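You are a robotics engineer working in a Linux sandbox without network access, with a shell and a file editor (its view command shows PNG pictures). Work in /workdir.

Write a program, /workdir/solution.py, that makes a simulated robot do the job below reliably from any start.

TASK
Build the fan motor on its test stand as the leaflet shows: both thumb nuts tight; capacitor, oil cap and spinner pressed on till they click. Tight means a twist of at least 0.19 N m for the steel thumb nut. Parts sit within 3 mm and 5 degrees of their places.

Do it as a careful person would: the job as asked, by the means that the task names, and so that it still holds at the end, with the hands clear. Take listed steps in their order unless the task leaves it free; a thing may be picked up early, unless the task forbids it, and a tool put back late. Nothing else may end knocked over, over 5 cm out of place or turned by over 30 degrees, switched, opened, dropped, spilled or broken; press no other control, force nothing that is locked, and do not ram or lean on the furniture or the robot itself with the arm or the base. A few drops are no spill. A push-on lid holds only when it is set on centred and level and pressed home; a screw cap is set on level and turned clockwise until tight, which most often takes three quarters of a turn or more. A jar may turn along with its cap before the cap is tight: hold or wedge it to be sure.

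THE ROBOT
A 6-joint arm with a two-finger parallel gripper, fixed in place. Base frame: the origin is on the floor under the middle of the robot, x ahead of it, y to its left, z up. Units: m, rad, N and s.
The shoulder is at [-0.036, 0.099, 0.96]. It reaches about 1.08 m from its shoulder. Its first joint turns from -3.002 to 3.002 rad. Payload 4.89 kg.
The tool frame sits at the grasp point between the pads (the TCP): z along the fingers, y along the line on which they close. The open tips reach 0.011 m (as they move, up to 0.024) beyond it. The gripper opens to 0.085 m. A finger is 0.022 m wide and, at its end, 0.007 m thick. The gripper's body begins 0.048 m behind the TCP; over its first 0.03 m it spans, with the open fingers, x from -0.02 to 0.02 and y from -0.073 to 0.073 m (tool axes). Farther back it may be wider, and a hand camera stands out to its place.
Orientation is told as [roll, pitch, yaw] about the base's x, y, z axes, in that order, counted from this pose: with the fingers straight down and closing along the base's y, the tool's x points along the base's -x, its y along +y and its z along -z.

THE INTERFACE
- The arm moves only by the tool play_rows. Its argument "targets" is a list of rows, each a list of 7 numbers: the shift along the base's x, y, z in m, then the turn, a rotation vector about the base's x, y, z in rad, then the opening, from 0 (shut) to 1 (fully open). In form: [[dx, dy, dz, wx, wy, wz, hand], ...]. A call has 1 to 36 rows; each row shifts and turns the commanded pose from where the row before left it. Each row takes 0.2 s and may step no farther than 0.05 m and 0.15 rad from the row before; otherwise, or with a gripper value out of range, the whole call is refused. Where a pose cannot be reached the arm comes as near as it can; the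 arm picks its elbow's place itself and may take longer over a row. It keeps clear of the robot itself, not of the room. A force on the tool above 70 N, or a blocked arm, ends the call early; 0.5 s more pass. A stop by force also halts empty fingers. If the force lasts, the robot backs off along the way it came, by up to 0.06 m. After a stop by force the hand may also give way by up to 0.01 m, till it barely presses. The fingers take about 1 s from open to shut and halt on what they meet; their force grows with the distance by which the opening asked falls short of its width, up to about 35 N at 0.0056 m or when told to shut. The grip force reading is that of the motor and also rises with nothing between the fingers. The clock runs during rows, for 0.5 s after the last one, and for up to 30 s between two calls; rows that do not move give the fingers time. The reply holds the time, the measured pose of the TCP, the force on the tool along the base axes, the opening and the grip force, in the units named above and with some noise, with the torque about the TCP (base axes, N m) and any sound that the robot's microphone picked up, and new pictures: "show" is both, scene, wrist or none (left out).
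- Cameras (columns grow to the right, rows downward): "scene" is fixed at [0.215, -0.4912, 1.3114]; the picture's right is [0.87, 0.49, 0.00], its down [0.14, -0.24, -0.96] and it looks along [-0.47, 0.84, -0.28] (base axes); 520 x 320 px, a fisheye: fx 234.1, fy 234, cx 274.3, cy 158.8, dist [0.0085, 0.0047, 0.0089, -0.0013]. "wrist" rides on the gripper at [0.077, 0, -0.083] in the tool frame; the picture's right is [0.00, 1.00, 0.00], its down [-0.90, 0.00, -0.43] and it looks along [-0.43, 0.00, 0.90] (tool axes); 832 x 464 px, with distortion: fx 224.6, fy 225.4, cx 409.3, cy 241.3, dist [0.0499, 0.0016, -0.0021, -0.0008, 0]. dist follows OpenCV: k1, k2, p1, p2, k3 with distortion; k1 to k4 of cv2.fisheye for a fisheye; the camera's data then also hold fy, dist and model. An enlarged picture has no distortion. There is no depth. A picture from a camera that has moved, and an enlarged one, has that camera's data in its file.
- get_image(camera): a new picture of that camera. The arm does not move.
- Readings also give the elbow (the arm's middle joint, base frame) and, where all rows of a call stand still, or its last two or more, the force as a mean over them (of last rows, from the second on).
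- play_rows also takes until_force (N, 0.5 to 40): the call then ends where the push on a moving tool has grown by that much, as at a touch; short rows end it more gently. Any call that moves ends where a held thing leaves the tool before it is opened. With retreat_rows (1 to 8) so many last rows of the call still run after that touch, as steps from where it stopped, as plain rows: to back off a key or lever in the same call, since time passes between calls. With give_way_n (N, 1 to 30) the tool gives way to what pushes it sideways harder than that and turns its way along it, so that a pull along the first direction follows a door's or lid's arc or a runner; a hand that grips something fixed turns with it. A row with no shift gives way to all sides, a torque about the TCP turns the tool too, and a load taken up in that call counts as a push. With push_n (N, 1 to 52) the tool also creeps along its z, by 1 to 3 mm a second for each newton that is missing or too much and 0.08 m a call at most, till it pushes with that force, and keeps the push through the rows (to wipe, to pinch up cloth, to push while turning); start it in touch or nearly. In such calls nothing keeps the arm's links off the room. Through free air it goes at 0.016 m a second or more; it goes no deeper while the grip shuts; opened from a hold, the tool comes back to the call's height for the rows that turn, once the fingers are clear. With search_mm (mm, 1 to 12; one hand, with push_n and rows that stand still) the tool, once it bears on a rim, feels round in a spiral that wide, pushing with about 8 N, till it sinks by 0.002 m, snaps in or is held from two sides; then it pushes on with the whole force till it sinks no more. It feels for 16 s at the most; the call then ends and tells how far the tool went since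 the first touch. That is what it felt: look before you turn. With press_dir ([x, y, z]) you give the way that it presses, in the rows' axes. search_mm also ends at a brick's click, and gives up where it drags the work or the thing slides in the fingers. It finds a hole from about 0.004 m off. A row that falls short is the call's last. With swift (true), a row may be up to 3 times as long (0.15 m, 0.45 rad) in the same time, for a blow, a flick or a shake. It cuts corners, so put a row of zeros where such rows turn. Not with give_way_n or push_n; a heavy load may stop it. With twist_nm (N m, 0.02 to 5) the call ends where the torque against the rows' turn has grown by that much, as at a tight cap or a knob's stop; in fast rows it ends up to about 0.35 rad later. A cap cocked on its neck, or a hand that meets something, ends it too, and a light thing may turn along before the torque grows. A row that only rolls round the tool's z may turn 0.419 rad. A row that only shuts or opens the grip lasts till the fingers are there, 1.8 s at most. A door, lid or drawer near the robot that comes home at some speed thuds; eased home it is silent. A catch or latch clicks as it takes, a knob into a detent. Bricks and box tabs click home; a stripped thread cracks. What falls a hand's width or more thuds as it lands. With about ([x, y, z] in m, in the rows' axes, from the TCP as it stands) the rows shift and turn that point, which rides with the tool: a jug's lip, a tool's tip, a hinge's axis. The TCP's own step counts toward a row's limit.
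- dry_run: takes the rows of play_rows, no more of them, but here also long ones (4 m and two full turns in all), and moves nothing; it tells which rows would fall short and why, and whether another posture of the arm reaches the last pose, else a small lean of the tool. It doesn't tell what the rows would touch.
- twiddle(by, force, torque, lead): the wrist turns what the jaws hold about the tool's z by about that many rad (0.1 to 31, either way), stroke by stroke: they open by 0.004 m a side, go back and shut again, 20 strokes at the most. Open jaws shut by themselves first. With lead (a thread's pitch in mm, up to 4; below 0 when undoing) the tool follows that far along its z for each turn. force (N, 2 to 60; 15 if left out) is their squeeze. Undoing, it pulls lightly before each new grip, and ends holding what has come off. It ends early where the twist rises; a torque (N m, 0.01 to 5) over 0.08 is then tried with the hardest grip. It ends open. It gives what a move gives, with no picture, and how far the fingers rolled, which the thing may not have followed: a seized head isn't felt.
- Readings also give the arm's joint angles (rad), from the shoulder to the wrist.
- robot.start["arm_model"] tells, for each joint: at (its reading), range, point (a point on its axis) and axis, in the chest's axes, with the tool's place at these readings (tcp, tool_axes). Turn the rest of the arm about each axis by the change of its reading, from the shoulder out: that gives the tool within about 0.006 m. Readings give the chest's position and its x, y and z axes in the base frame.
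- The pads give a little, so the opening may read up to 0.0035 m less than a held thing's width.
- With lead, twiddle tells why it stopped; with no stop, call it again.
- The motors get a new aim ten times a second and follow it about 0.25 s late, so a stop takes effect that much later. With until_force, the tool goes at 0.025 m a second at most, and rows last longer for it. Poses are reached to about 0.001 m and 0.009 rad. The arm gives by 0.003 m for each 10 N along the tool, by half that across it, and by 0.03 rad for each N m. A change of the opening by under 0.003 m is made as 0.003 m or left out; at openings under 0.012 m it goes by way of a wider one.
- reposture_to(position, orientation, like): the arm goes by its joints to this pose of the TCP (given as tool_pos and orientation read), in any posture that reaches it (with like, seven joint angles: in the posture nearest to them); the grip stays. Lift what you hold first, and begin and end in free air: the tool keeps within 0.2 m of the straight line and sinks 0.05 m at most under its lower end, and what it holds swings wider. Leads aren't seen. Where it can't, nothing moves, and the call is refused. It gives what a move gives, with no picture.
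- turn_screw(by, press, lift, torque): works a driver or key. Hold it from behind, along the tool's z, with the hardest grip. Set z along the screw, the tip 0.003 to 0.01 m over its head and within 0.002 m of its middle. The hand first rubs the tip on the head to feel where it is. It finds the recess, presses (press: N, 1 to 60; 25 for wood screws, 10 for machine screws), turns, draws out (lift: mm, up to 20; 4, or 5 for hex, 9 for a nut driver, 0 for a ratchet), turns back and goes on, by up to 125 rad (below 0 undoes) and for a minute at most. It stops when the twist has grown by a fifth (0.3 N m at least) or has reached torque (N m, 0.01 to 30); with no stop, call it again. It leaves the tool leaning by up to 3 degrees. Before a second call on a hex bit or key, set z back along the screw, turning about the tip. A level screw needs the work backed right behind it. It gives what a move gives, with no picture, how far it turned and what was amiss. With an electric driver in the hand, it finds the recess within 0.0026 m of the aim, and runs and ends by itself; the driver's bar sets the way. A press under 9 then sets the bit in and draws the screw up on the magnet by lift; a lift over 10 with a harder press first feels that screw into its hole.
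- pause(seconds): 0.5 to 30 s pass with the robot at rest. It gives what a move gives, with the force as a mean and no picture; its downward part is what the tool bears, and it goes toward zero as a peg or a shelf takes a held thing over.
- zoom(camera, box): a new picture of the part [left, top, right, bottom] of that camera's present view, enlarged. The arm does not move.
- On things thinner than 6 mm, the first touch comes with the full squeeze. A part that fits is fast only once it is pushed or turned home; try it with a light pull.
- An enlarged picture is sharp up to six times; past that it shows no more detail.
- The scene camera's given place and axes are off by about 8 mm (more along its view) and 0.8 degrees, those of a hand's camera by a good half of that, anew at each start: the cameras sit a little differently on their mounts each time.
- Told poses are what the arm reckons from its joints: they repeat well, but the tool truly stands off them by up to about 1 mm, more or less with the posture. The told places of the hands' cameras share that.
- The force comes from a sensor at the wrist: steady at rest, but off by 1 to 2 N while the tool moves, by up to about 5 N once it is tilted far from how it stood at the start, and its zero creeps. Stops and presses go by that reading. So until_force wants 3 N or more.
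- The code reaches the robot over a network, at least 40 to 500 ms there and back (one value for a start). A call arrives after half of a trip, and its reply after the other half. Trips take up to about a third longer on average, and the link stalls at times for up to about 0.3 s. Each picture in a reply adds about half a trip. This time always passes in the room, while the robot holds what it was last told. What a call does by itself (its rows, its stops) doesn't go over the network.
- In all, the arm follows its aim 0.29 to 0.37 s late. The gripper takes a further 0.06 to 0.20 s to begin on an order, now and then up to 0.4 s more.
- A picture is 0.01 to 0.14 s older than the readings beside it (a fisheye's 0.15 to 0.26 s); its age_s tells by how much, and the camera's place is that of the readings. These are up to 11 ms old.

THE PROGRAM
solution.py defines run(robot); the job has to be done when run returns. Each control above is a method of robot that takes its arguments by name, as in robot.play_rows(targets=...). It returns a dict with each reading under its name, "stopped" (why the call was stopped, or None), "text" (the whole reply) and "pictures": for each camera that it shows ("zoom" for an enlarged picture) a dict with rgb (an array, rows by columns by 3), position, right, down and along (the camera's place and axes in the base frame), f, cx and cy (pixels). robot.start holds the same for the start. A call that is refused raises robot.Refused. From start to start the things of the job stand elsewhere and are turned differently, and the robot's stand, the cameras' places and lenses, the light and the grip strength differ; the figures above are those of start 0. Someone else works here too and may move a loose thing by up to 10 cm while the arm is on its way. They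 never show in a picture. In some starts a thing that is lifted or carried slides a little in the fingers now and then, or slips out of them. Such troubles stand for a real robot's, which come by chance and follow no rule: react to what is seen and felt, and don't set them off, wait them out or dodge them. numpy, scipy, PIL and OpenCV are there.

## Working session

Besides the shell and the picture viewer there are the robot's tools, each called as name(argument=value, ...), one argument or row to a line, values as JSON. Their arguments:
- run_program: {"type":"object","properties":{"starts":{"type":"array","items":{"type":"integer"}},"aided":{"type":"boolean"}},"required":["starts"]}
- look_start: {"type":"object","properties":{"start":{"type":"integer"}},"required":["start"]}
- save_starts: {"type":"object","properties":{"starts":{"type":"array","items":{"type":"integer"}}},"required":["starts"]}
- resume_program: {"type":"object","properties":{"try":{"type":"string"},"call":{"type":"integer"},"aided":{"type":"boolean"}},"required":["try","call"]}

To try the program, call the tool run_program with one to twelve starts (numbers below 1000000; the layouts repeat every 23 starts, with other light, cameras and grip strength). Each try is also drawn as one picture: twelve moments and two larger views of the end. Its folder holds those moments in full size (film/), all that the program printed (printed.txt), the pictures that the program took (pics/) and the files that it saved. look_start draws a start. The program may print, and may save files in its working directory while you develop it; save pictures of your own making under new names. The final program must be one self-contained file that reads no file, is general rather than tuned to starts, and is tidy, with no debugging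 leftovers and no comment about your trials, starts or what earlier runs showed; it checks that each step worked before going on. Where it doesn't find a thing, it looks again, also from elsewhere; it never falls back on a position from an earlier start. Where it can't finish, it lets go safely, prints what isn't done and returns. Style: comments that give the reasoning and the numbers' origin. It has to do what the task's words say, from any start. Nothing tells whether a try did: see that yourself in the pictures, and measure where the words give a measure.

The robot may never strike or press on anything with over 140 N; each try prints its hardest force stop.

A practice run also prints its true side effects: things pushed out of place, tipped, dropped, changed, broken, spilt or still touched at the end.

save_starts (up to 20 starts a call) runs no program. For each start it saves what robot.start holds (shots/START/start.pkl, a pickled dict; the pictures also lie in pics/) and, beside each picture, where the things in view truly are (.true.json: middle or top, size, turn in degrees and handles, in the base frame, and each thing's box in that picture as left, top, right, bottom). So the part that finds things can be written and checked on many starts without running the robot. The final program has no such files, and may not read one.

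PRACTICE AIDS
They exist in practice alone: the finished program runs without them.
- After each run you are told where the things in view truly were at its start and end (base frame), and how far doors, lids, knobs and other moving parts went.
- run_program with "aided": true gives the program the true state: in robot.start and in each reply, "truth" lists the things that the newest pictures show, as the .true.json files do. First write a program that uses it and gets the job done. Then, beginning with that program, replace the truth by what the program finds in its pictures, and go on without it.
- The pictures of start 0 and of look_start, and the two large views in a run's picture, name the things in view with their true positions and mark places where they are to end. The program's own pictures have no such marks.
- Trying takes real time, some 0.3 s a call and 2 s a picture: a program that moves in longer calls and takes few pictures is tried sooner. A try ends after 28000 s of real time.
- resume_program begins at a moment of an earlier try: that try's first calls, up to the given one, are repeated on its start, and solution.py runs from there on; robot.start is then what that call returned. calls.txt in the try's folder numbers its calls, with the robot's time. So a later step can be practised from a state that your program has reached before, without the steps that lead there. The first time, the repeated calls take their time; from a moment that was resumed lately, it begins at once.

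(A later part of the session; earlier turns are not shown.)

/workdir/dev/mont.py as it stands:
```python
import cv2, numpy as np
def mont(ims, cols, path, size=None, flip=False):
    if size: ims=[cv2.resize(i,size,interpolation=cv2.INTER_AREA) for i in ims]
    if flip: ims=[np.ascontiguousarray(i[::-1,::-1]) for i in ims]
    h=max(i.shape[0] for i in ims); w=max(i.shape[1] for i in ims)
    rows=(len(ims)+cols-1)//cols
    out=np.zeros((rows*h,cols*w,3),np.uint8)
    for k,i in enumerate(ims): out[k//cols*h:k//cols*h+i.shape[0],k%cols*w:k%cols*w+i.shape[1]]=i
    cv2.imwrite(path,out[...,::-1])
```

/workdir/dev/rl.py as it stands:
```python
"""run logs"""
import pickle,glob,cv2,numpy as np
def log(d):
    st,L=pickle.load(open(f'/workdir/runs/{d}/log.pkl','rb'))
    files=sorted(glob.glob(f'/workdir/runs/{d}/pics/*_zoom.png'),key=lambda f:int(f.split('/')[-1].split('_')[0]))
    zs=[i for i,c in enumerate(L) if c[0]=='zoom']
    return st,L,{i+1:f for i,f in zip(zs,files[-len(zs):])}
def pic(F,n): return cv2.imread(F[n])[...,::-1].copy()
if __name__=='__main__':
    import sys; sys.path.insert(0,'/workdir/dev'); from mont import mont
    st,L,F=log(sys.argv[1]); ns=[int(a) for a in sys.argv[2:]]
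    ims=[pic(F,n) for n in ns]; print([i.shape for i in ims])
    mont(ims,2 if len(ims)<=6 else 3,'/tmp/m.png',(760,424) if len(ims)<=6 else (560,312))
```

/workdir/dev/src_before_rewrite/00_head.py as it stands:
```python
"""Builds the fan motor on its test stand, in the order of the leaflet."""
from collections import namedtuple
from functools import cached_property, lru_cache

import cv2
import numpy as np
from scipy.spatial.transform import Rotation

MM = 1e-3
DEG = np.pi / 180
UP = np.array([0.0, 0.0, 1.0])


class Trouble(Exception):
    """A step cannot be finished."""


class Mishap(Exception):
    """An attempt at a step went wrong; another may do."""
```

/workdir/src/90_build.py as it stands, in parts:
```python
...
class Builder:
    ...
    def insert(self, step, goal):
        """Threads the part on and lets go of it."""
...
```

View /workdir/runs/029_start66/film.png

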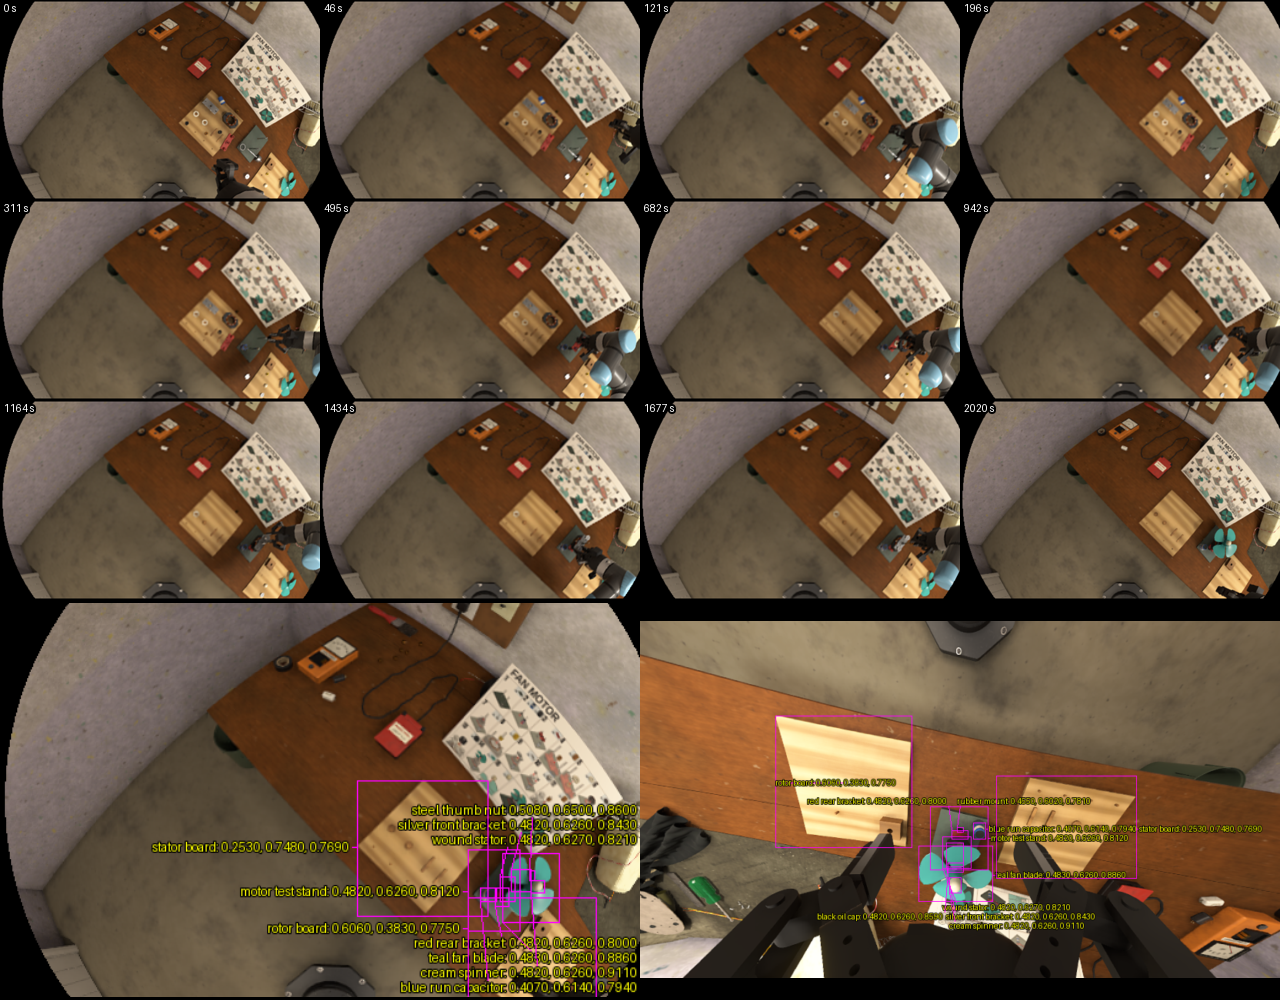

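```bash
cd /workdir && cat src/00_head.py src/10_geom.py src/20_arm.py src/30_camera.py
```

```text
"""Builds the fan motor on its test stand, in the order of the leaflet."""
from collections import namedtuple
from contextlib import suppress
from functools import cached_property, lru_cache

import cv2
import numpy as np
from scipy.spatial.transform import Rotation

MM = 1e-3
DEG = np.pi / 180
UP = np.array([0.0, 0.0, 1.0])


class Trouble(Exception):
    """A step cannot be finished."""


class Mishap(Exception):
    """An attempt at a step went wrong; another may do."""


# ------------------------------------------------------------------ geometry
# Poses are 4 x 4 matrices. Most functions take stacks of them as well.

def unit(v):
    v = np.asarray(v, float)
    return v / np.maximum(np.linalg.norm(v, axis=-1, keepdims=True), 1e-12)


def dot(a, b):
    return np.sum(a * b, axis=-1)


def angle(a, b):
    return np.arccos(np.clip(dot(unit(a), unit(b)), -1, 1))


def heading(azimuth):
    return np.stack([np.cos(azimuth), np.sin(azimuth), 0 * np.asarray(azimuth)], -1)


def pose(R=None, p=(0, 0, 0)):
    R = np.eye(3) if R is None else np.asarray(R)
    p = np.asarray(p, float)
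    T = np.zeros(np.broadcast_shapes(R.shape[:-2], p.shape[:-1]) + (4, 4))
    T[..., :3, :3], T[..., :3, 3], T[..., 3, 3] = R, p, 1
    return T


def turn(rotvec):
    return Rotation.from_rotvec(rotvec).as_matrix()


def spin(yaw):
    return pose(turn(np.multiply.outer(yaw, UP)))


def shift(x=0.0, y=0.0, z=0.0):
    return pose(p=(x, y, z))


def inv(T):
    return np.linalg.inv(T)


def apply(T, points):
    return points @ np.swapaxes(T[..., :3, :3], -1, -2) + T[..., None, :3, 3]


def at(T, point):
    return T[..., :3, :3] @ np.asarray(point, float) + T[..., :3, 3]


def frame(z, x):
    """The rotation with this z axis whose x axis is nearest to x."""
    z = unit(z)
    y = unit(np.cross(z, x))
    return np.stack(np.broadcast_arrays(np.cross(y, z), y, z), -1)


def swing(a, b):
    """The smallest rotation that takes direction a to direction b."""
    return turn(unit(np.cross(a, b)) * angle(a, b)[..., None])


def rotvec(R):
    return Rotation.from_matrix(R).as_rotvec()


def tool_axes(yaw, lean=0.0, toward=None):
    """Fingers down and the camera looking toward yaw, then leant toward an azimuth."""
    side = heading((yaw if toward is None else toward) - np.pi / 2)
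    return turn(side * lean) @ frame(-UP, -heading(yaw))


# ------------------------------------------------------------------- the arm

FULL_OPENING = 0.0852
STIFFNESS = 3800    # N/m: how hard the arm resists being pushed aside
# The hand camera's nominal pose on the tool, from the robot's description.
CAMERA = pose(frame([-0.43, 0, 0.9016], [0, 1, 0]), [0.077, 0, -0.083])


def tip_reach(opening):
    """How far the finger tips stand beyond the TCP: they swing on 57 mm links."""
    return np.interp(opening, [0.02, 0.038, 0.05, 0.06, 0.073, FULL_OPENING],
                     [0.0244, 0.0231, 0.0213, 0.0192, 0.0156, 0.0111])


class Kinematics:
    """Closed-form inverse kinematics for the elbow-up, wrist-down posture."""

    def __init__(self, start):
        model = start["arm_model"]
        point = np.array(model["point"]) + start["chest position"]
        axis = np.array(model["axis"])
        tcp = np.array(model["tcp"]) + start["chest position"]
        self.base = point[0]
        self.upper, self.fore = (np.linalg.norm(np.cross(point[k + 1] - point[k], axis[1]))
                                 for k in (2, 3))
        self.offset = (tcp - self.base) @ axis[1]
        self.wrist = abs((tcp - point[4]) @ axis[5])
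        self.hand = (tcp - point[5]) @ axis[6]
        self.limits = np.array(model["range"])[[0, 1, 3, 4, 5, 6]]

    def solve(self, T):
        """Joint angles, the reach to spare (m), and the hand's, wrist's and elbow's joints."""
        z = T[..., :3, 2]
        centre = T[..., :3, 3] - self.hand * z
        rel = centre - self.base
        q1 = np.arctan2(rel[..., 1], rel[..., 0]) - np.arcsin(
            np.minimum(self.offset / np.hypot(rel[..., 0], rel[..., 1]), 1))
        out, side = heading(q1), heading(q1 + np.pi / 2)
        back = unit(np.cross(side, z))
        wrist = centre + self.wrist * back
        r, h = dot(wrist - self.base, out), wrist[..., 2] - self.base[2]
        a, b = self.upper, self.fore
        q3 = np.arccos(np.clip((r * r + h * h - a * a - b * b) / (2 * a * b), -1, 1))
        q2 = np.arctan2(r, h) - np.arctan2(b * np.sin(q3), a + b * np.cos(q3))
        q4 = q2 + q3 + np.arctan2(-back[..., 2], -dot(back, out))
        q6 = np.arctan2(dot(T[..., :3, 0], np.cross(z, back)), dot(T[..., :3, 0], back))
        elbow = self.base + a * (np.sin(q2)[..., None] * out + np.cos(q2)[..., None] * UP)
        joints = np.stack([q1, q2, q3, q4, angle(side, z), q6], -1)
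        return joints, a + b - np.hypot(r, h), (centre, wrist, wrist - self.offset * side, elbow)

    def reaches(self, T, spare=0.004):
        joints, left, _ = self.solve(T)
        inside = (joints > self.limits[:, 0] + 0.06) & (joints < self.limits[:, 1] - 0.12)
        return inside.all(-1) & (left > spare) & (np.sin(joints[..., 4]) > 0.4)

    def with_roll(self, p, z, roll):
        """The tool pose at p that points along z with the last joint at this angle."""
        T = pose(frame(z, np.array([1.0, 0.0, 0.0])), p)
        return T @ spin(roll - self.solve(T)[0][..., 5])

    def drawn_in(self, T, spare=0.006):
        """The same pose, moved toward the shoulder as far as it is out of reach."""
        T = T.copy()
        for _ in range(4):
            lack = np.maximum(spare - self.solve(T)[1], 0)
            T[..., :3, 3] -= 1.1 * lack[..., None] * unit((T[..., :3, 3] - self.base) * [1, 1, 0])
        return T

    def between(self, A, B, step=0.04, swivel=0.12):
        """Poses from A to B; the last joint runs evenly, so it never crosses its stop."""
        roll_a, roll_b = self.solve(A)[0][5], self.solve(B)[0][5]
        sweep = np.hypot(angle(A[:3, 2], B[:3, 2]), roll_b - roll_a)
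        span = np.linalg.norm(B[:3, 3] - A[:3, 3])
        count = int(np.ceil(max(span / step, (sweep + 1.6 * span) / swivel, 1e-6)))
        k = np.arange(1, count + 1)[:, None] / count
        path = self.with_roll(A[:3, 3] * (1 - k) + B[:3, 3] * k, A[:3, 2] * (1 - k) + B[:3, 2] * k,
                              roll_a + k[:, 0] * (roll_b - roll_a))
        path[:-1] = self.drawn_in(path[:-1], min(0.006, self.solve(A)[1], self.solve(B)[1]))
        return path

    def azimuth(self, point):
        rel = np.asarray(point)[..., :2] - self.base[:2]
        return np.arctan2(rel[..., 1], rel[..., 0])


class Arm:
    """Moves the tool. Every move starts from the measured pose, so errors never add up."""

    def __init__(self, robot):
        self.robot = robot
        self.kin = Kinematics(robot.start)
        self.reading = robot.start
        self.opening = FULL_OPENING
        self.clicks = 0

    @property
    def tool(self):
        turned = Rotation.from_euler("xyz", self.reading["orientation"]).as_matrix()
        return pose(turned @ np.diag([-1.0, 1.0, -1.0]), self.reading["tool_pos"])

    @property
    def width(self):
        return self.reading["width"]

    @property
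    def force(self):
        return np.array(self.reading["force"])

    def load(self, point):
        """The force on the tool, and the torque on it about a point."""
        return np.array([self.force, self.reading["wrist_torque"] + np.cross(self.tool[:3, 3] - point, self.force)])

    def row(self, step=(0, 0, 0), swivel=(0, 0, 0)):
        return [*map(float, step), *map(float, swivel), float(min(self.opening / FULL_OPENING, 1))]

    def rows(self, path, start=None):
        rows, last = [], self.tool if start is None else start
        for T in path:
            step, swivel = T[:3, 3] - last[:3, 3], rotvec(T[:3, :3] @ last[:3, :3].T)
            count = 1 + int(max(np.linalg.norm(step) / 0.049, np.linalg.norm(swivel) / 0.148))
            rows += [self.row(step / count, swivel / count)] * count
            last = T
        return rows

    def play(self, rows, **options):
        """Plays rows; tells whether they ran to their end."""
        for k in range(0, len(rows), 36):
            self.reading = self.robot.play_rows(targets=rows[k:k + 36], **options)
            self.clicks += sum(line.startswith("heard") and ("snap" in line or "click" in line)
                               for line in self.reading["text"].splitlines())
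            if self.reading["stopped"]:
                return False
        return True

    def follow(self, *stations, step=0.04, **options):
        path, last = [], self.tool
        for T in stations:
            path += list(self.kin.between(last, T, step))
            last = T
        return not path or self.play(self.rows(path) + [self.row()], **options)

    def nudge(self, move):
        return self.follow(pose(p=move) @ self.tool, step=0.006)

    def lower(self, depth, force):
        """Goes straight down until it meets a force. A stop comes 0.25 s late, so at this
        pace, 4 mm a second, the force overshoots by only some 3 N."""
        count = int(np.ceil(depth / (0.8 * MM)))
        return self.play([self.row(-depth / count * UP)] * count, until_force=force)

    def grip(self, opening):
        self.opening = opening
        self.play([self.row()] * 2)


# ---------------------------------------------------------------- the camera

def told_pose(picture):
    axes = np.array([picture["right"], picture["down"], picture["along"]]).T
    return pose(turn(rotvec(axes)), picture["position"])


class View:
    """One enlarged picture: a pinhole camera without distortion.

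    told is the camera's pose if it sat on the hand as it should. screens are (shape, pose)
    pairs that stand before this view alone: the fingers.
    """

    def __init__(self, picture, told, mount_error, screens=()):
        self.rgb, self.f, self.screens = picture["rgb"], picture["f"], screens
        self.centre = np.array([picture["cx"], picture["cy"]])
        self.size = np.array(self.rgb.shape[1::-1])
        self.told, self.pose = told, told @ mount_error

    @property
    def eye(self):
        return self.pose[:3, 3]

    @cached_property
    def tone(self):
        """The smoothed picture on a near-logarithmic scale: edges count alike in shade and light."""
        return np.log(cv2.GaussianBlur(self.rgb.astype(np.float32), (0, 0), 0.9) + 40)

    def project(self, points):
        q = (points - self.eye) @ self.pose[:3, :3]
        return q[..., :2] / np.maximum(q[..., 2:], 1e-3) * self.f + self.centre

    def shows(self, pixels, margin=2):
        return ((pixels > margin) & (pixels < self.size - 1 - margin)).all(-1)

    def ray(self, pixels):
        flat = (np.asarray(pixels, float) - self.centre) / self.f
        return unit(np.concatenate([flat, np.ones_like(flat[..., :1])], -1) @ self.pose[:3, :3].T)

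    def on_level(self, pixels, z):
        ray = self.ray(pixels)
        return self.eye + ray * ((z - self.eye[2]) / ray[..., 2])[..., None]

    def scale(self, point):
        """Pixels per metre at a point."""
        return self.f / ((point - self.eye) @ self.pose[:3, 2])

    def from_above(self, image, grid, z, border=0):
        """An image of this view laid out on a grid at height z."""
        lens = np.array([[self.f, 0, self.centre[0]], [0, self.f, self.centre[1]], [0, 0, 1]])
        plane = np.diag([grid.cell, grid.cell, 0.0])
        plane[:, 2] = np.r_[grid.origin, z] - self.eye
        return cv2.warpPerspective(image, lens @ self.pose[:3, :3].T @ plane, grid.shape[::-1],
                                   flags=cv2.INTER_LINEAR | cv2.WARP_INVERSE_MAP,
                                   borderValue=(border,) * 4)

    def footprint(self, z):
        return self.on_level(np.array([[0, 0], [1, 0], [1, 1], [0, 1]]) * self.size, z)[:, :2]


class Grid:
    """Square cells over a level rectangle; rows run along y."""

    def __init__(self, low, high, cell):
        self.origin, self.cell = np.array(low[:2], float), cell
        self.shape = tuple(int(n) for n in np.ceil((np.array(high[:2]) - self.origin) / cell)[::-1])

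    def cells(self, points):
        return (np.asarray(points)[..., :2] - self.origin) / self.cell

    def points(self, cells, z):
        flat = self.origin + np.asarray(cells) * self.cell
        return np.concatenate([flat, np.full_like(flat[..., :1], z)], -1)

    def window(self, points):
        """The part of the grid round some points, and its slices in the whole."""
        low, high = (np.clip(v, 0, self.shape[::-1]).astype(int) for v in (
            self.cells(points).min(0) - 1, self.cells(points).max(0) + 2))
        part = Grid(self.points(low, 0), self.points(high - 0.5, 0), self.cell)
        return part, (slice(low[1], high[1]), slice(low[0], high[0]))

    def read(self, image, points):
        cells = np.clip(np.rint(self.cells(points)).astype(int), 0, np.array(self.shape[::-1]) - 1)
        return image[cells[..., 1], cells[..., 0]]


def sample(image, pixels):
    """Bilinear samples at an (m, n, 2) array of pixels."""
    return cv2.remap(image, pixels.astype(np.float32), None, cv2.INTER_LINEAR,
                     borderMode=cv2.BORDER_REPLICATE)


def peak_offset(before, peak, after):
    return 0.5 * (before - after) / np.minimum(before - 2 * peak + after, -1e-9)


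def match_bench(views, masks, z, radius, most):
    """Pairs of pixels that show the same mark on the bench top, found in views laid flat:
    within a radius of each other, and at most so many for each two views."""
    half, cell = 13, 0.6 * MM
    reach = int(radius / cell)
    flats = []
    for view, mask in zip(views, masks):
        middle = view.on_level(view.size / 2, z)
        grid = Grid(np.round(middle / cell) * cell - 450 * cell, middle + 450 * cell, cell)
        grey = view.from_above(view.tone.mean(2), grid, z)
        # Marks on parts and boards are bolder than the wood's, but they lie at other heights.
        bare = cv2.blur(np.float32(view.from_above(mask, grid, z)), (2 * half + 7,) * 2) > 0.85
        valid = cv2.erode(np.uint8(grey > 3.6), np.ones((2 * half + 15,) * 2), borderValue=0) & bare
        grey = np.clip(cv2.GaussianBlur(grey, (0, 0), 1.3) - cv2.GaussianBlur(grey, (0, 0), 5), -0.04, 0.04)
        corners = cv2.goodFeaturesToTrack(grey, 260, 0.001, 16, mask=valid, blockSize=9)
        flats.append((grid, np.pad(grey, half + reach), valid,
                      np.zeros((0, 2), int) if corners is None else corners[:, 0].astype(int)))
    pairs = []
    for i, (grid, grey, _, corners) in enumerate(flats):
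        for j, (other_grid, other, valid, _) in enumerate(flats[:i]):
            points = grid.points(corners, z)
            shared = other_grid.read(valid, points) > 0
            found = []
            for (x, y), point in list(zip(corners[shared] + reach, points[shared]))[:most]:
                u, v = np.rint(other_grid.cells(point)).astype(int)
                size = 2 * half + 1
                fit = cv2.matchTemplate(other[v:v + size + 2 * reach, u:u + size + 2 * reach],
                                        grey[y:y + size, x:x + size], cv2.TM_CCOEFF_NORMED)
                _, best, _, (a, b) = cv2.minMaxLoc(fit)
                if best > 0.72 and 0 < min(a, b) and max(a, b) < 2 * reach:
                    fine = [peak_offset(*fit[b, a - 1:a + 2]), peak_offset(*fit[b - 1:b + 2, a])]
                    found.append((point, other_grid.points(np.add([u + a, v + b], fine) - reach, z)))
            if len(found) >= 4:
                here, there = np.array(found).transpose(1, 0, 2)
                pairs.append((i, j, views[i].project(here), views[j].project(there)))
    return pairs


def calibrate(views, masks, z):
    """Finds how the camera really sits on the hand, and the height of the bench, which masks show.

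    Marks on the bench top must fall together from all views. Each view may also be off
    a little by itself, since the arm's own reckoning varies with its posture.
    """
    x = np.zeros(7 + 6 * len(views))
    x[6] = z
    slack = np.r_[[8 * MM] * 3, [0.015] * 3, 0.05, ([0.15 * MM] * 3 + [0.0004] * 3) * len(views)]

    def small_move(v):
        return pose(turn(v[3:6]), v[:3])

    def landing(k, pixels):
        view = views[k]
        points, ray = view.on_level(pixels, x[6]), view.ray(pixels)
        slope = ray[:, :2] / ray[:, 2:]
        axes = view.pose[:3, :3].T
        moves = np.concatenate([np.broadcast_to(axes, (len(ray), 3, 3)),
                                np.cross(axes, (points - view.eye)[:, None])], 1)
        J = np.zeros((len(ray), 2, len(x)))
        J[..., :6] = np.swapaxes(moves[..., :2] - moves[..., 2:] * slope[:, None], 1, 2)
        J[..., 6], J[..., 7 + 6 * k:13 + 6 * k] = slope, J[..., :6]
        return points[:, :2], J

    for radius, most, tolerances in ((24, 16, (8, 5, 3, 2, 1.5, 1)), (3, 40, (0.7, 0.4, 0.25, 0.2))):
        pairs = match_bench(views, masks, x[6], radius * MM, most)
        if len(pairs) < 10:
            raise Mishap("the bench top shows too few marks to calibrate the camera")
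        for tolerance in tolerances:
            H, g = np.diag(slack ** -2.0), -(x - z * (np.arange(len(x)) == 6)) / slack ** 2
            for i, j, here, there in pairs:
                (a, Ja), (b, Jb) = landing(i, here), landing(j, there)
                miss = np.linalg.norm(a - b, axis=1) / (tolerance * MM)
                w = np.repeat(1 / (1 + miss ** 2) ** 2, 2) / (1.5 * tolerance * MM) ** 2
                J = (Ja - Jb).reshape(-1, len(x))
                H += (J.T * w) @ J
                g += (J.T * w) @ (b - a).ravel()
            x += np.linalg.solve(H, g)
            for k, view in enumerate(views):
                view.pose = view.told @ small_move(x) @ small_move(x[7 + 6 * k:])
    return small_move(x), x[6]
```

```bash
cd /workdir && cat src/40_shape.py; ./tr.sh 029_start29 7 8 | cut -c1-170 | head -40
```

```text
# -------------------------------------------------------------------- shapes

def circle(r, z, x=0.0, count=48):
    return np.array([x, 0, z]) + r * heading(np.arange(count + 1) * 2 * np.pi / count)


def octagon(length, width, chamfer=0.0):
    a, b = length / 2, width / 2
    half = [(a, chamfer - b), (a, b - chamfer), (a - chamfer, b), (chamfer - a, b)]
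    half = np.array(half if chamfer else half[:2])
    return np.vstack([half, -half])


def beads(line, spacing, least=1):
    """Evenly spaced points along a polyline, and the stretch of line that each stands for."""
    run = np.r_[0, np.cumsum(np.linalg.norm(np.diff(line, axis=0), axis=1))]
    marks = np.linspace(0, run[-1], 2 * max(int(np.ceil(run[-1] / spacing)), least) + 1)
    points = np.stack([np.interp(marks, run, line[:, k]) for k in range(3)], -1)
    return points[1::2], np.diff(points[::2], axis=0)


class Shape:
    """A thing as upright tubes (x, y, radius, low, high), convex blocks (outline, low, high),
    a dome (radius, low, high) and further lines that show on it; given in mm, kept in m."""

    def __init__(self, tubes=(), blocks=(), dome=None, lines=(), sheets=()):
        self.tubes = np.reshape(tubes, (-1, 5)) * MM
        self.blocks = [(outline * MM, low * MM, high * MM) for outline, low, high in blocks]
        self.dome = None if dome is None else np.array(dome) * MM
        self.sheets = [sheet * MM for sheet in sheets]
        lines = [line * MM for line in lines] + self.sheets
        for x, y, r, low, high in self.tubes:
            lines += [circle(r, z) + [x, y, 0] for z in ((low,) if dome else (low, high))]
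        for outline, low, high in self.blocks:
            for a, b in zip(outline, np.roll(outline, -1, 0)):
                corners = np.array([[*a, low], [*b, low], [*b, high], [*a, high]])
                lines += [corners[:2], corners[1:3], corners[2:]]
        self.skin, self.sparse = self.cover(2 * MM), self.cover(4 * MM)
        low, high = self.skin.min(0), self.skin.max(0)
        self.height, self.middle = high[2], (low + high) / 2
        self.radius = np.linalg.norm(self.skin - self.middle, axis=1).max()
        self.spacing = np.clip(self.radius / 9, 1.2 * MM, 4 * MM)
        marks = [beads(line, self.spacing, min(len(line) // 3, 16)) for line in lines]
        self.points, self.along = map(np.vstack, zip(*marks))
        self.axes = [beads(np.array([[x, y, low], [x, y, high]]), self.spacing)
                     for x, y, _, low, high in self.tubes]

    def cover(self, spacing):
        """Points all over the surface."""
        def hull(rim, low, high):
            rings = [rim * [1, 1, 0] + z * UP for z in
                     np.linspace(low, high, int((high - low) / spacing) + 2)]
            return [beads(ring, spacing)[0] for ring in rings] + lid(rings[0]) + lid(rings[-1])

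        def lid(rim):
            middle = rim[:-1].mean(0)
            count = int(np.linalg.norm(rim - middle, axis=1).max() / spacing) + 1
            return [beads(middle + (rim - middle) * k / count, spacing)[0]
                    for k in range(1, count + 1)]

        points = [ring for sheet in self.sheets for ring in lid(sheet)]
        for x, y, r, low, high in self.tubes:
            points += hull(circle(r, 0) + [x, y, 0], low, high)
        for outline, low, high in self.blocks:
            points += hull(np.pad(np.vstack([outline, outline[:1]]), ((0, 0), (0, 1))), low, high)
        if self.dome is not None:
            r, low, high = self.dome
            points += [beads(circle(r * np.cos(a), low + (high - low) * np.sin(a)), spacing)[0]
                       for a in np.linspace(0.2, 1.5, 7)]
        return np.vstack(points)

    def edges(self, eye):
        """Points and stretches of the edges seen from an eye; hidden ones have no length."""
        eye = eye[..., None, :]
        lead = eye.shape[:-2]
        points, along = [self.points], [self.along]
        for (x, y, r, _, _), (up, stretch) in zip(self.tubes, self.axes):
            dx, dy = eye[..., 0] - x, eye[..., 1] - y
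            graze = np.arccos(np.minimum(r / np.hypot(dx, dy), 1))
            points += [up + r * heading(np.arctan2(dy, dx) + side * graze) for side in (-1, 1)]
            along += [stretch] * 2
        if self.dome is not None:
            r, low, high = self.dome
            size = np.array([r, r, high - low])
            sight = (eye - low * UP) / size
            far = np.linalg.norm(sight, axis=-1, keepdims=True)
            axes = np.swapaxes(frame(sight[..., 0, :], np.array([0.6, 0.8, 0.01])), -1, -2)
            rim, stretch = (v @ axes * np.sqrt(1 - far ** -2) for v in beads(circle(1, 0), 0.13))
            rim = rim + sight / far ** 2
            points.append(rim * size + low * UP)
            along.append(stretch * size * (rim[..., 2:] > 0))
        points, along = (np.concatenate([np.broadcast_to(p, lead + p.shape[-2:]) for p in part], -2)
                         for part in (points, along))
        return points, along * ~self.hides(points, eye)[..., None]

    def contains(self, points, grow):
        """Whether each point lies within the tubes and blocks, grown by so much."""
        z, inside = points[..., 2], np.zeros(points.shape[:-1], bool)
        for x, y, r, low, high in self.tubes:
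            inside |= (np.hypot(points[..., 0] - x, points[..., 1] - y) < r + grow) & (
                z > low - grow) & (z < high + grow)
        for outline, low, high in self.blocks:
            normals = unit(np.roll(outline, -1, 0) - outline)[:, ::-1] * [1, -1]
            inside |= (points[..., :2] @ normals.T < dot(outline, normals) + grow).all(-1) & (
                z > low - grow) & (z < high + grow)
        return inside

    def hides(self, points, eye, skin=0.15 * MM):
        """Whether the line from each point to the eye runs through the shape."""
        x, y, z = np.moveaxis(points, -1, 0)
        dx, dy, dz = np.moveaxis(eye - points, -1, 0) + 1e-9
        hidden = np.zeros(dx.shape, bool)

        def crosses(low, high, enter, leave):
            a, b = (low + skin - z) / dz, (high - skin - z) / dz
            return (np.maximum(np.maximum(np.minimum(a, b), enter), 0)
                    < np.minimum(np.minimum(np.maximum(a, b), leave), 1))

        for cx, cy, r, low, high in self.tubes:
            a, b = dx * dx + dy * dy, (x - cx) * dx + (y - cy) * dy
            half = np.sqrt(np.maximum(b * b - a * ((x - cx) ** 2 + (y - cy) ** 2 - (r - skin) ** 2), 0))
            hidden |= crosses(low, high, (-b - half) / a, (-b + half) / a)
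        for outline, low, high in self.blocks:
            enter, leave = 0.0, 1.0
            for corner, (ey, ex) in zip(outline, unit(np.roll(outline, -1, 0) - outline) * [-1, 1]):
                rate = dx * ex + dy * ey
                t = ((corner[0] - x) * ex + (corner[1] - y) * ey - skin) / rate
                enter = np.maximum(enter, np.where(rate < 0, t, 0))
                leave = np.minimum(leave, np.where(rate > 0, t, 1))
            hidden |= crosses(low, high, enter, leave)
        return hidden


def hidden(view, points, screens):
    """Which points the fingers or some (shape, pose) pairs hide in a view."""
    return np.any([np.zeros(len(points), bool)] + [
        shape.hides(apply(inv(T), points), at(inv(T), view.eye)) for shape, T in (*screens, *view.screens)], 0)


def visible_edges(view, shape, T, screens=()):
    """The edges that a view shows, in the shape's own frame."""
    points, along = shape.edges(at(inv(T), view.eye))
    shown = along.any(1) & view.shows(view.project(apply(T, points)), -10)
    if shown.any():
        shown[shown] = ~hidden(view, apply(T, points[shown]), screens)
    return points[shown], along[shown]


def outline_in(view, T, points, along):
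    """Edges in a view: their points, pixels, normals and lengths in pixels."""
    pixels = view.project(apply(T, points))
    run = (view.project(apply(T, points + 0.01 * along)) - pixels) * 100
    length = np.linalg.norm(run, axis=-1) * view.shows(pixels)
    return apply(T, points), pixels, unit(run[..., ::-1] * [-1, 1]), length


def nearest_edge(view, pixels, normals, reach):
    """Along each normal: how many pixels off the likeliest edge lies, and how clear it is (0..1)."""
    offsets = np.arange(-reach - 2, reach + 3.0)
    line = pixels[:, None] + offsets[:, None] * normals[:, None]
    left, middle, right = (sample(view.tone, line + k * normals[:, None, ::-1] * [-1, 1])
                           for k in (-2, 0, 2))
    tone = (left + middle + right) / 3
    across = np.linalg.norm(tone[:, 3:-1] - tone[:, 1:-3], axis=2)
    along = np.linalg.norm((right - left)[:, 2:-2], axis=2) / 2
    # Grain makes steps of up to 0.025; an edge more than some 25 degrees askew is another one.
    clear = np.clip((across - 0.025) / 0.1, 0, 1) * np.clip(2.5 - 4 * along / (across + 1e-6), 0, 1)
    # The edge's place is read on the plain scale; the logarithm would draw it to the dark side.
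    slope = np.linalg.norm(np.exp(tone[:, 2:]) - np.exp(tone[:, :-2]), axis=2)
    clear *= (slope[:, 1:-1] >= slope[:, :-2]) & (slope[:, 1:-1] > slope[:, 2:])
    best = (clear * np.exp(-(offsets[2:-2] / reach) ** 2)).argmax(1)
    rows = np.arange(len(best))
    fine = peak_offset(*(slope[rows, best + k] for k in range(3)))
    return best - reach + np.clip(fine, -0.5, 0.5), clear[rows, best]


def fit_edges(shape, T, views, reach=3 * MM, stiffness=None, screens=(), rounds=7):
    """Draws a pose onto the edges in the views; returns it with the edges' support.

    stiffness holds the pose to its start: one over the expected error, for three shifts and
    three turns in the base frame. screens are (shape, pose) pairs that may hide it.
    The support is the share of its edges that the views bear out.
    """
    hold = np.diag([1 / 0.03] * 3 + [1 / 0.5] * 3) if stiffness is None else stiffness
    hold = hold.T @ hold
    moved = np.zeros(6)
    for k, band in enumerate(np.r_[np.geomspace(reach, 0.5 * MM, rounds - 1), 0.5 * MM]):
        if k % 4 == 0:
            edges = [visible_edges(view, shape, T, screens) for view in views]
        centre = at(T, shape.middle)
        terms, found, total = [], 0.0, 0.0
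        for view, shown in zip(views, edges):
            if len(shown[0]) < 8:
                continue
            outline = outline_in(view, T, *shown)
            points, pixels, normals, length = (v[outline[3] > 0.3] for v in outline)
            if len(points) < 8:
                continue
            scale = view.scale(centre)
            width = max(band * scale, 2.0)
            off, clear = nearest_edge(view, pixels, normals, int(np.ceil(width)))
            flat = (pixels - view.centre) / view.f
            pull = np.c_[normals, -dot(normals, flat)] @ view.pose[:3, :3].T * view.scale(points)[:, None]
            terms.append((np.c_[pull, np.cross(points - centre, pull)], off, clear * length, width, scale))
            found += np.sum(length / scale * clear * np.exp(-(off / (0.6 * width)) ** 2))
            total += np.sum(length / scale)
        step = np.zeros(6)
        for _ in range(4):
            H, g = hold.copy(), -hold @ moved
            for J, off, weight, width, scale in terms:
                # Each edge point counts as good to 0.5 mm for each millimetre of its length.
                w = weight / (1 + ((off - J @ step) / (0.35 * width)) ** 2) / scale ** 3 / (0.5 * MM) ** 2 / MM
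                H += (J.T * w) @ J
                g += (J.T * w) @ off
            step = np.linalg.solve(H, g)
        moved += step
        T = pose(turn(step[3:]), centre + step[:3]) @ shift(*-centre) @ T
    # A few stray edges must not vouch for a thing that is all but hidden.
    return T, found / max(total, 0.035 * len(views))


def play_of(shape, T, pivot, shifts, turns):
    """The stiffness for fit_edges of a pose that may be off by these shifts, and by these
    rotation vectors about a pivot, and hardly in any other way."""
    lever = at(T, shape.middle) - pivot
    moves = np.array([[*s, 0, 0, 0] for s in shifts] + [[*np.cross(t, lever), *t] for t in turns])
    return np.linalg.inv(np.linalg.cholesky(moves.T @ moves + np.diag([0.1 * MM] * 3 + [0.002] * 3) ** 2))


def edge_responses(view, centre, cell, half):
    """Around a point, at one pixel to the cell: how clearly an edge runs each of eight ways."""
    k = 1 / (cell * view.scale(centre))
    corner = view.project(centre) - half / k
    tone = cv2.GaussianBlur(view.tone, (0, 0), 0.4 / k) if k < 0.7 else view.tone
    tone = cv2.warpAffine(tone, k * np.c_[np.eye(2), -corner], (2 * half + 1,) * 2,
                          borderMode=cv2.BORDER_REPLICATE)
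    gx, gy = (cv2.Sobel(tone, cv2.CV_32F, *d) / 4 for d in ((1, 0), (0, 1)))
    xx, xy, yy = dot(gx, gx), dot(gx, gy), dot(gy, gy)
    clear = np.clip((np.sqrt(xx + yy) - 0.04) / 0.14, 0, 1)
    maps = []
    for c, s, _ in heading(np.arange(8) * np.pi / 8):
        share = (c * c * xx + 2 * c * s * xy + s * s * yy) / (xx + yy + 1e-9)
        found = np.float32(clear * share ** 6)
        maps.append(0.4 * found + 0.6 * cv2.dilate(found, np.ones((3, 3))))
    return np.uint8(255 * np.array(maps)), corner, k


def scan(shape, turns, core, centre, span, views, keep=4, floor=-np.inf):
    """Tries a shape in all these turns, with its core anywhere within span of a centre and
    nothing of it well below a floor."""
    cell = np.clip(shape.radius / 18, 0.8 * MM, 3 * MM)
    steps = int(np.ceil(span / cell))
    offsets = cell * np.mgrid[(slice(-steps, steps + 1),) * 3].reshape(3, -1).T
    offsets = offsets[np.linalg.norm(offsets, axis=1) <= 1.05 * steps * cell]
    poses = pose(turns, centre - turns @ core)
    scores = np.zeros((len(poses), len(offsets)), np.float32)
    reach = steps + 2
    for view in views:
        half = int(1.3 * (shape.radius + np.linalg.norm(core - shape.middle)) / cell) + reach
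        maps, corner, k = edge_responses(view, centre, cell, half)
        patches = np.lib.stride_tricks.sliding_window_view(maps, (2 * reach + 1,) * 2, (1, 2))
        moves = (view.project(centre + offsets) - view.project(centre)) * k
        du, dv = np.clip(np.rint(moves).astype(int) + reach, 0, 2 * reach).T
        for first in range(0, len(poses), 200):
            lot = poses[first:first + 200]
            _, pixels, normals, length = outline_in(view, lot, *shape.edges(at(inv(lot), view.eye)))
            # Each outline is thinned to 64 points, evenly by length.
            run = np.cumsum(length, axis=1)
            picks = (run[:, None] < run[:, -1:, None] * (np.arange(64)[:, None] + 0.5) / 64).sum(2)
            pixels, normals = (np.take_along_axis(v, picks[..., None], 1) for v in (pixels, normals))
            way = np.rint(np.arctan2(normals[..., 1], normals[..., 0]) * 8 / np.pi).astype(int) % 8
            u, v = np.clip(np.rint((pixels - corner) * k).astype(int) - reach, 0, 2 * (half - reach)).T
            share = patches[way, v.T, u.T].sum(1, dtype=np.uint16)[:, dv, du] / (64 * 255)
            scores[first:first + 200] += (share - 0.25) * np.sqrt(run[:, -1:] * k)
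    lowest = (poses[:, 2, :3] @ shape.sparse.T).min(1) + poses[:, 2, 3]
    scores[lowest[:, None] + offsets[:, 2] < floor - 2 * MM - shape.radius / 12] = -np.inf
    place, best = scores.argmax(1), scores.max(1)
    poses[:, :3, 3] += offsets[place]
    probes = apply(poses, shape.middle + shape.radius * np.array([[0, 0, 0], [1, 0, 0], [0, 0, 1]]))
    chosen = []
    while len(chosen) < keep and np.isfinite(best).any():
        chosen.append(best.argmax())
        best[np.linalg.norm(probes - probes[chosen[-1]], axis=2).max(1) < min(0.4 * shape.radius, 0.01)] = -np.inf
    return poses[chosen]


STEP 7 rotor at call 386
 #392 confirm rotor False s0.39 [843.67 150.01 780.22] tilt94.9 yaw-95.3 |[-0.3 -1. 1.9] tilt 94 (est 95)
 #409 confirm rotor True s0.29 [845.16 150.04 786.92] tilt101.8 yaw-109.2 |[-3.4 1.2 2.4] tilt 94 (est 102)
 #413 confirm rotor True s0.43 [843.66 149.31 779.7] tilt93.6 yaw105.1 |[0. -1.3 1.1] tilt 94 (est 94)
 #413 seek rotor cpu16
 #420 hold still- s0.40/0.40 moved [-0.39 -0.18 -0.12] [-0.17 -0. 0.16] |[-1.3 0.2 0.7] tilt 94 (est 94)
 #421 take c4.8 w7.6/8.0 ff21 phi48 pick46 place48 goal [0. -0. 29.5] tilt0.0 yaw105.0 last look s0.39
 #425 hold still0.48 s0.39/0.50 moved [-2.1 0.08 1.75] [-0.31 -1.19 -0.09] |[0.3 -0.6 4.1] tilt 0 (est 1)
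 #426 fit_stand v1 s0.49 [0.29 -0.22 -0.] tilt0.0 yaw0.0
 #440 fit_rotor tip [-0.26 -1.64 149.7] s0.52 |[-0. -0.4 0.5] tilt 0 (est 1)
 #440 seat rotor 0.2 s0.52 [-0.07 0.08 29.72] tilt0.8 yaw137.2 |[-0. -0.4 0.5] tilt 0 (est 1)
 #440 fit DONE rotor t830 mem512 cpu22
STEP 8 spacer at call 440
 #447 confirm spacer True s0.81 [542.35 459.79 766.67] tilt90.3 yaw46.5 |[-0.3 0. -0.7] tilt 90 (est 90)
 #452 take raised Mishap('the spacer is not where it was')
 #459 confirm spacer False s0.81 [542.35 459.79 766.67] tilt90.3 yaw46.5 |[37.7 61. -0.7] tilt 90 (est 90)
 #477 confirm spacer True s0.83 [587.78 513.8 765.9] tilt89.9 yaw46.7 |[0.3 -0.5 0.1] tilt 90 (est 90)
 #477 seek spacer
 #485 hold still- s0.76/0.76 moved [-0.25 -0.01 -0.17] [0.02 0.25 0.] |[0.4 -0.9 2.] tilt 90 (est 90)
 #486 take c12.6 w14.2/12.8 ff22 phi90 pick7 place0 goal [101.82 503.88 6.86] tilt90.0 yaw-151.9 last look s0.90
 #488 t928 [102.39 503.83 66.1] F [-0.9 0.3 0.] Tz0.00 w0.0 stopped in row 21: the held thing left the tool; the commanded pose is
 #490 set_down raised Mishap('spacer: it slipped out of the fingers')
 #497 confirm spacer False s0.83 [790.48 136.31 825.92] tilt89.8 yaw14.4 |[46.9 132.7 -59.9] tilt 90 (est 90)
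 #515 confirm spacer True s0.84 [837.13 267.39 766.32] tilt90.3 yaw82.5 |[0.3 -0.2 -0.3] tilt 90 (est 90)
 #515 seek spacer
 #522 hold still- s0.81/0.81 moved [0.03 -0.1 0.03] [-0.03 0.08 -0.] |[-0. 0.2 0.7] tilt 90 (est 90)
 #523 take c8.3 w11.0/11.2 ff22 phi90 pick7 place0 goal [101.83 503.91 6.86] tilt90.0 yaw57.8 last look s0.83
 #528 t1004 u3.5 [101.49 503.56 6.54] F [0. 0.1 0.5] Tz0.01 w11.2 T13
 #530 set_down [790.95 137.12 766.35] tilt89.9 yaw-79.4
 #536 confirm spacer True s0.79 [791.4 136.42 766.04] tilt90.1 yaw-79.2 |[0. -0.4 -0.] tilt 90 (est 90)
 #543 hold still- s0.76/0.76 moved [-0.58 0.04 -0.21] [-0.14 -0.18 0.06] |[-0.6 -0.6 0.5] tilt 90 (est 90)
 #544 take c13.0 w14.2/12.8 ff22 phi48 pick42 place48 goal [-0. 0. 84.5] tilt0.0 yaw120.0 last look s0.81
 #554 t1062 u3.5 [-0.24 0.27 111.26] F [0.8 -1.6 0.1] Tz-0.12 w12.8 T35
 #555 t1064 u3.5 [-0.16 0.06 111.26] F [0.5 -1.8 0.1] Tz-0.15 w12.8 T4
 #556 t1066 push_=3.5 [-0.78 -0.19 111.08] F [0.6 -2.1 2.1] Tz-0.12 w12.8 
 #560 t1073 push_=3.5 [0.43 1.7 109.68] F [0.5 -1.8 -0.9] Tz-0.17 w12.8  (x5)
 #571 fit_rotor tip [-0.08 -0.85 149.42] s0.55 |[0.6 0.1 0.8] tilt 0 (est 1)
 #571 seat spacer -0.1 s0.72 [0.13 0.29 72.44] tilt1.2 yaw120.0 |[0.4 -0.5 0.2] tilt 0 (est 1)
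 #571 fit DONE spacer t1094 mem512 cpu34
```

```bash
cd /workdir && cat dev/st.py && python3 - <<'E'
import sys; sys.path.insert(0,'/workdir/dev')
from rl import *
from mont import mont
st,L,F=log('029_start29'); ks=[k for k in F if 386<k<414]; print(ks); ks=ks[:2]+ks[-4:]
mont([pic(F,n) for n in ks],2,'/tmp/m.png',(760,424))
E
```

```text
from draw import *
import rl
def state(d,k):
    st=pickle.load(open(f'/workdir/runs/{d}/state{k}.pkl','rb'))
    st['things']=[Thing(BYNAME[a],T,s) for a,T,s,f in st['things']]; return st
_c={}
def view(d,n,st):
    if d not in _c: _c[d]=rl.log(d)
    s,L,F=_c[d]; z=L[n-1][2]; r=dict([c[2] for c in L[:n] if c[0]!='zoom'][-1],pictures=z['pictures'],truth=z.get('truth'))
    told=told_pose(r['pictures']['zoom']); gap=round(r['width']/MM)
    if 'biases' in st['work']: offset,skew=np.mean(st['work']['biases'],0); told=pose(turn(-skew)@told[:3,:3],told[:3,3]-offset)
    tool=told@inv(CAMERA)
    v=View(dict(r['pictures']['zoom'],rgb=rl.pic(F,n)),told,st['work']['mount_error'],[(hand_of(gap,gap).fingers,tool)]); v.tool=tool; v.truth=r.get('truth'); v.width=r['width']
    return v
def crop(v,items,c,r,size=600,scr=()):
    k=size/2/(r*v.scale(c)); o=v.project(c)-size/2/k
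    im=cv2.warpAffine(v.rgb,k*np.c_[np.eye(2),-o],(size,size),flags=cv2.INTER_CUBIC)
    for (shape,T),col in zip(items,[(0,255,0),(0,120,255),(255,0,255),(255,255,0)]*4):
        for p in (v.project(apply(T,visible_edges(v,shape,T,scr)[0]))-o)*k: cv2.circle(im,tuple(np.int32(p*16)),20,col,-1,cv2.LINE_AA,4)
    return im
[389, 392, 395, 397, 400, 403, 406, 409, 411, 413]
```

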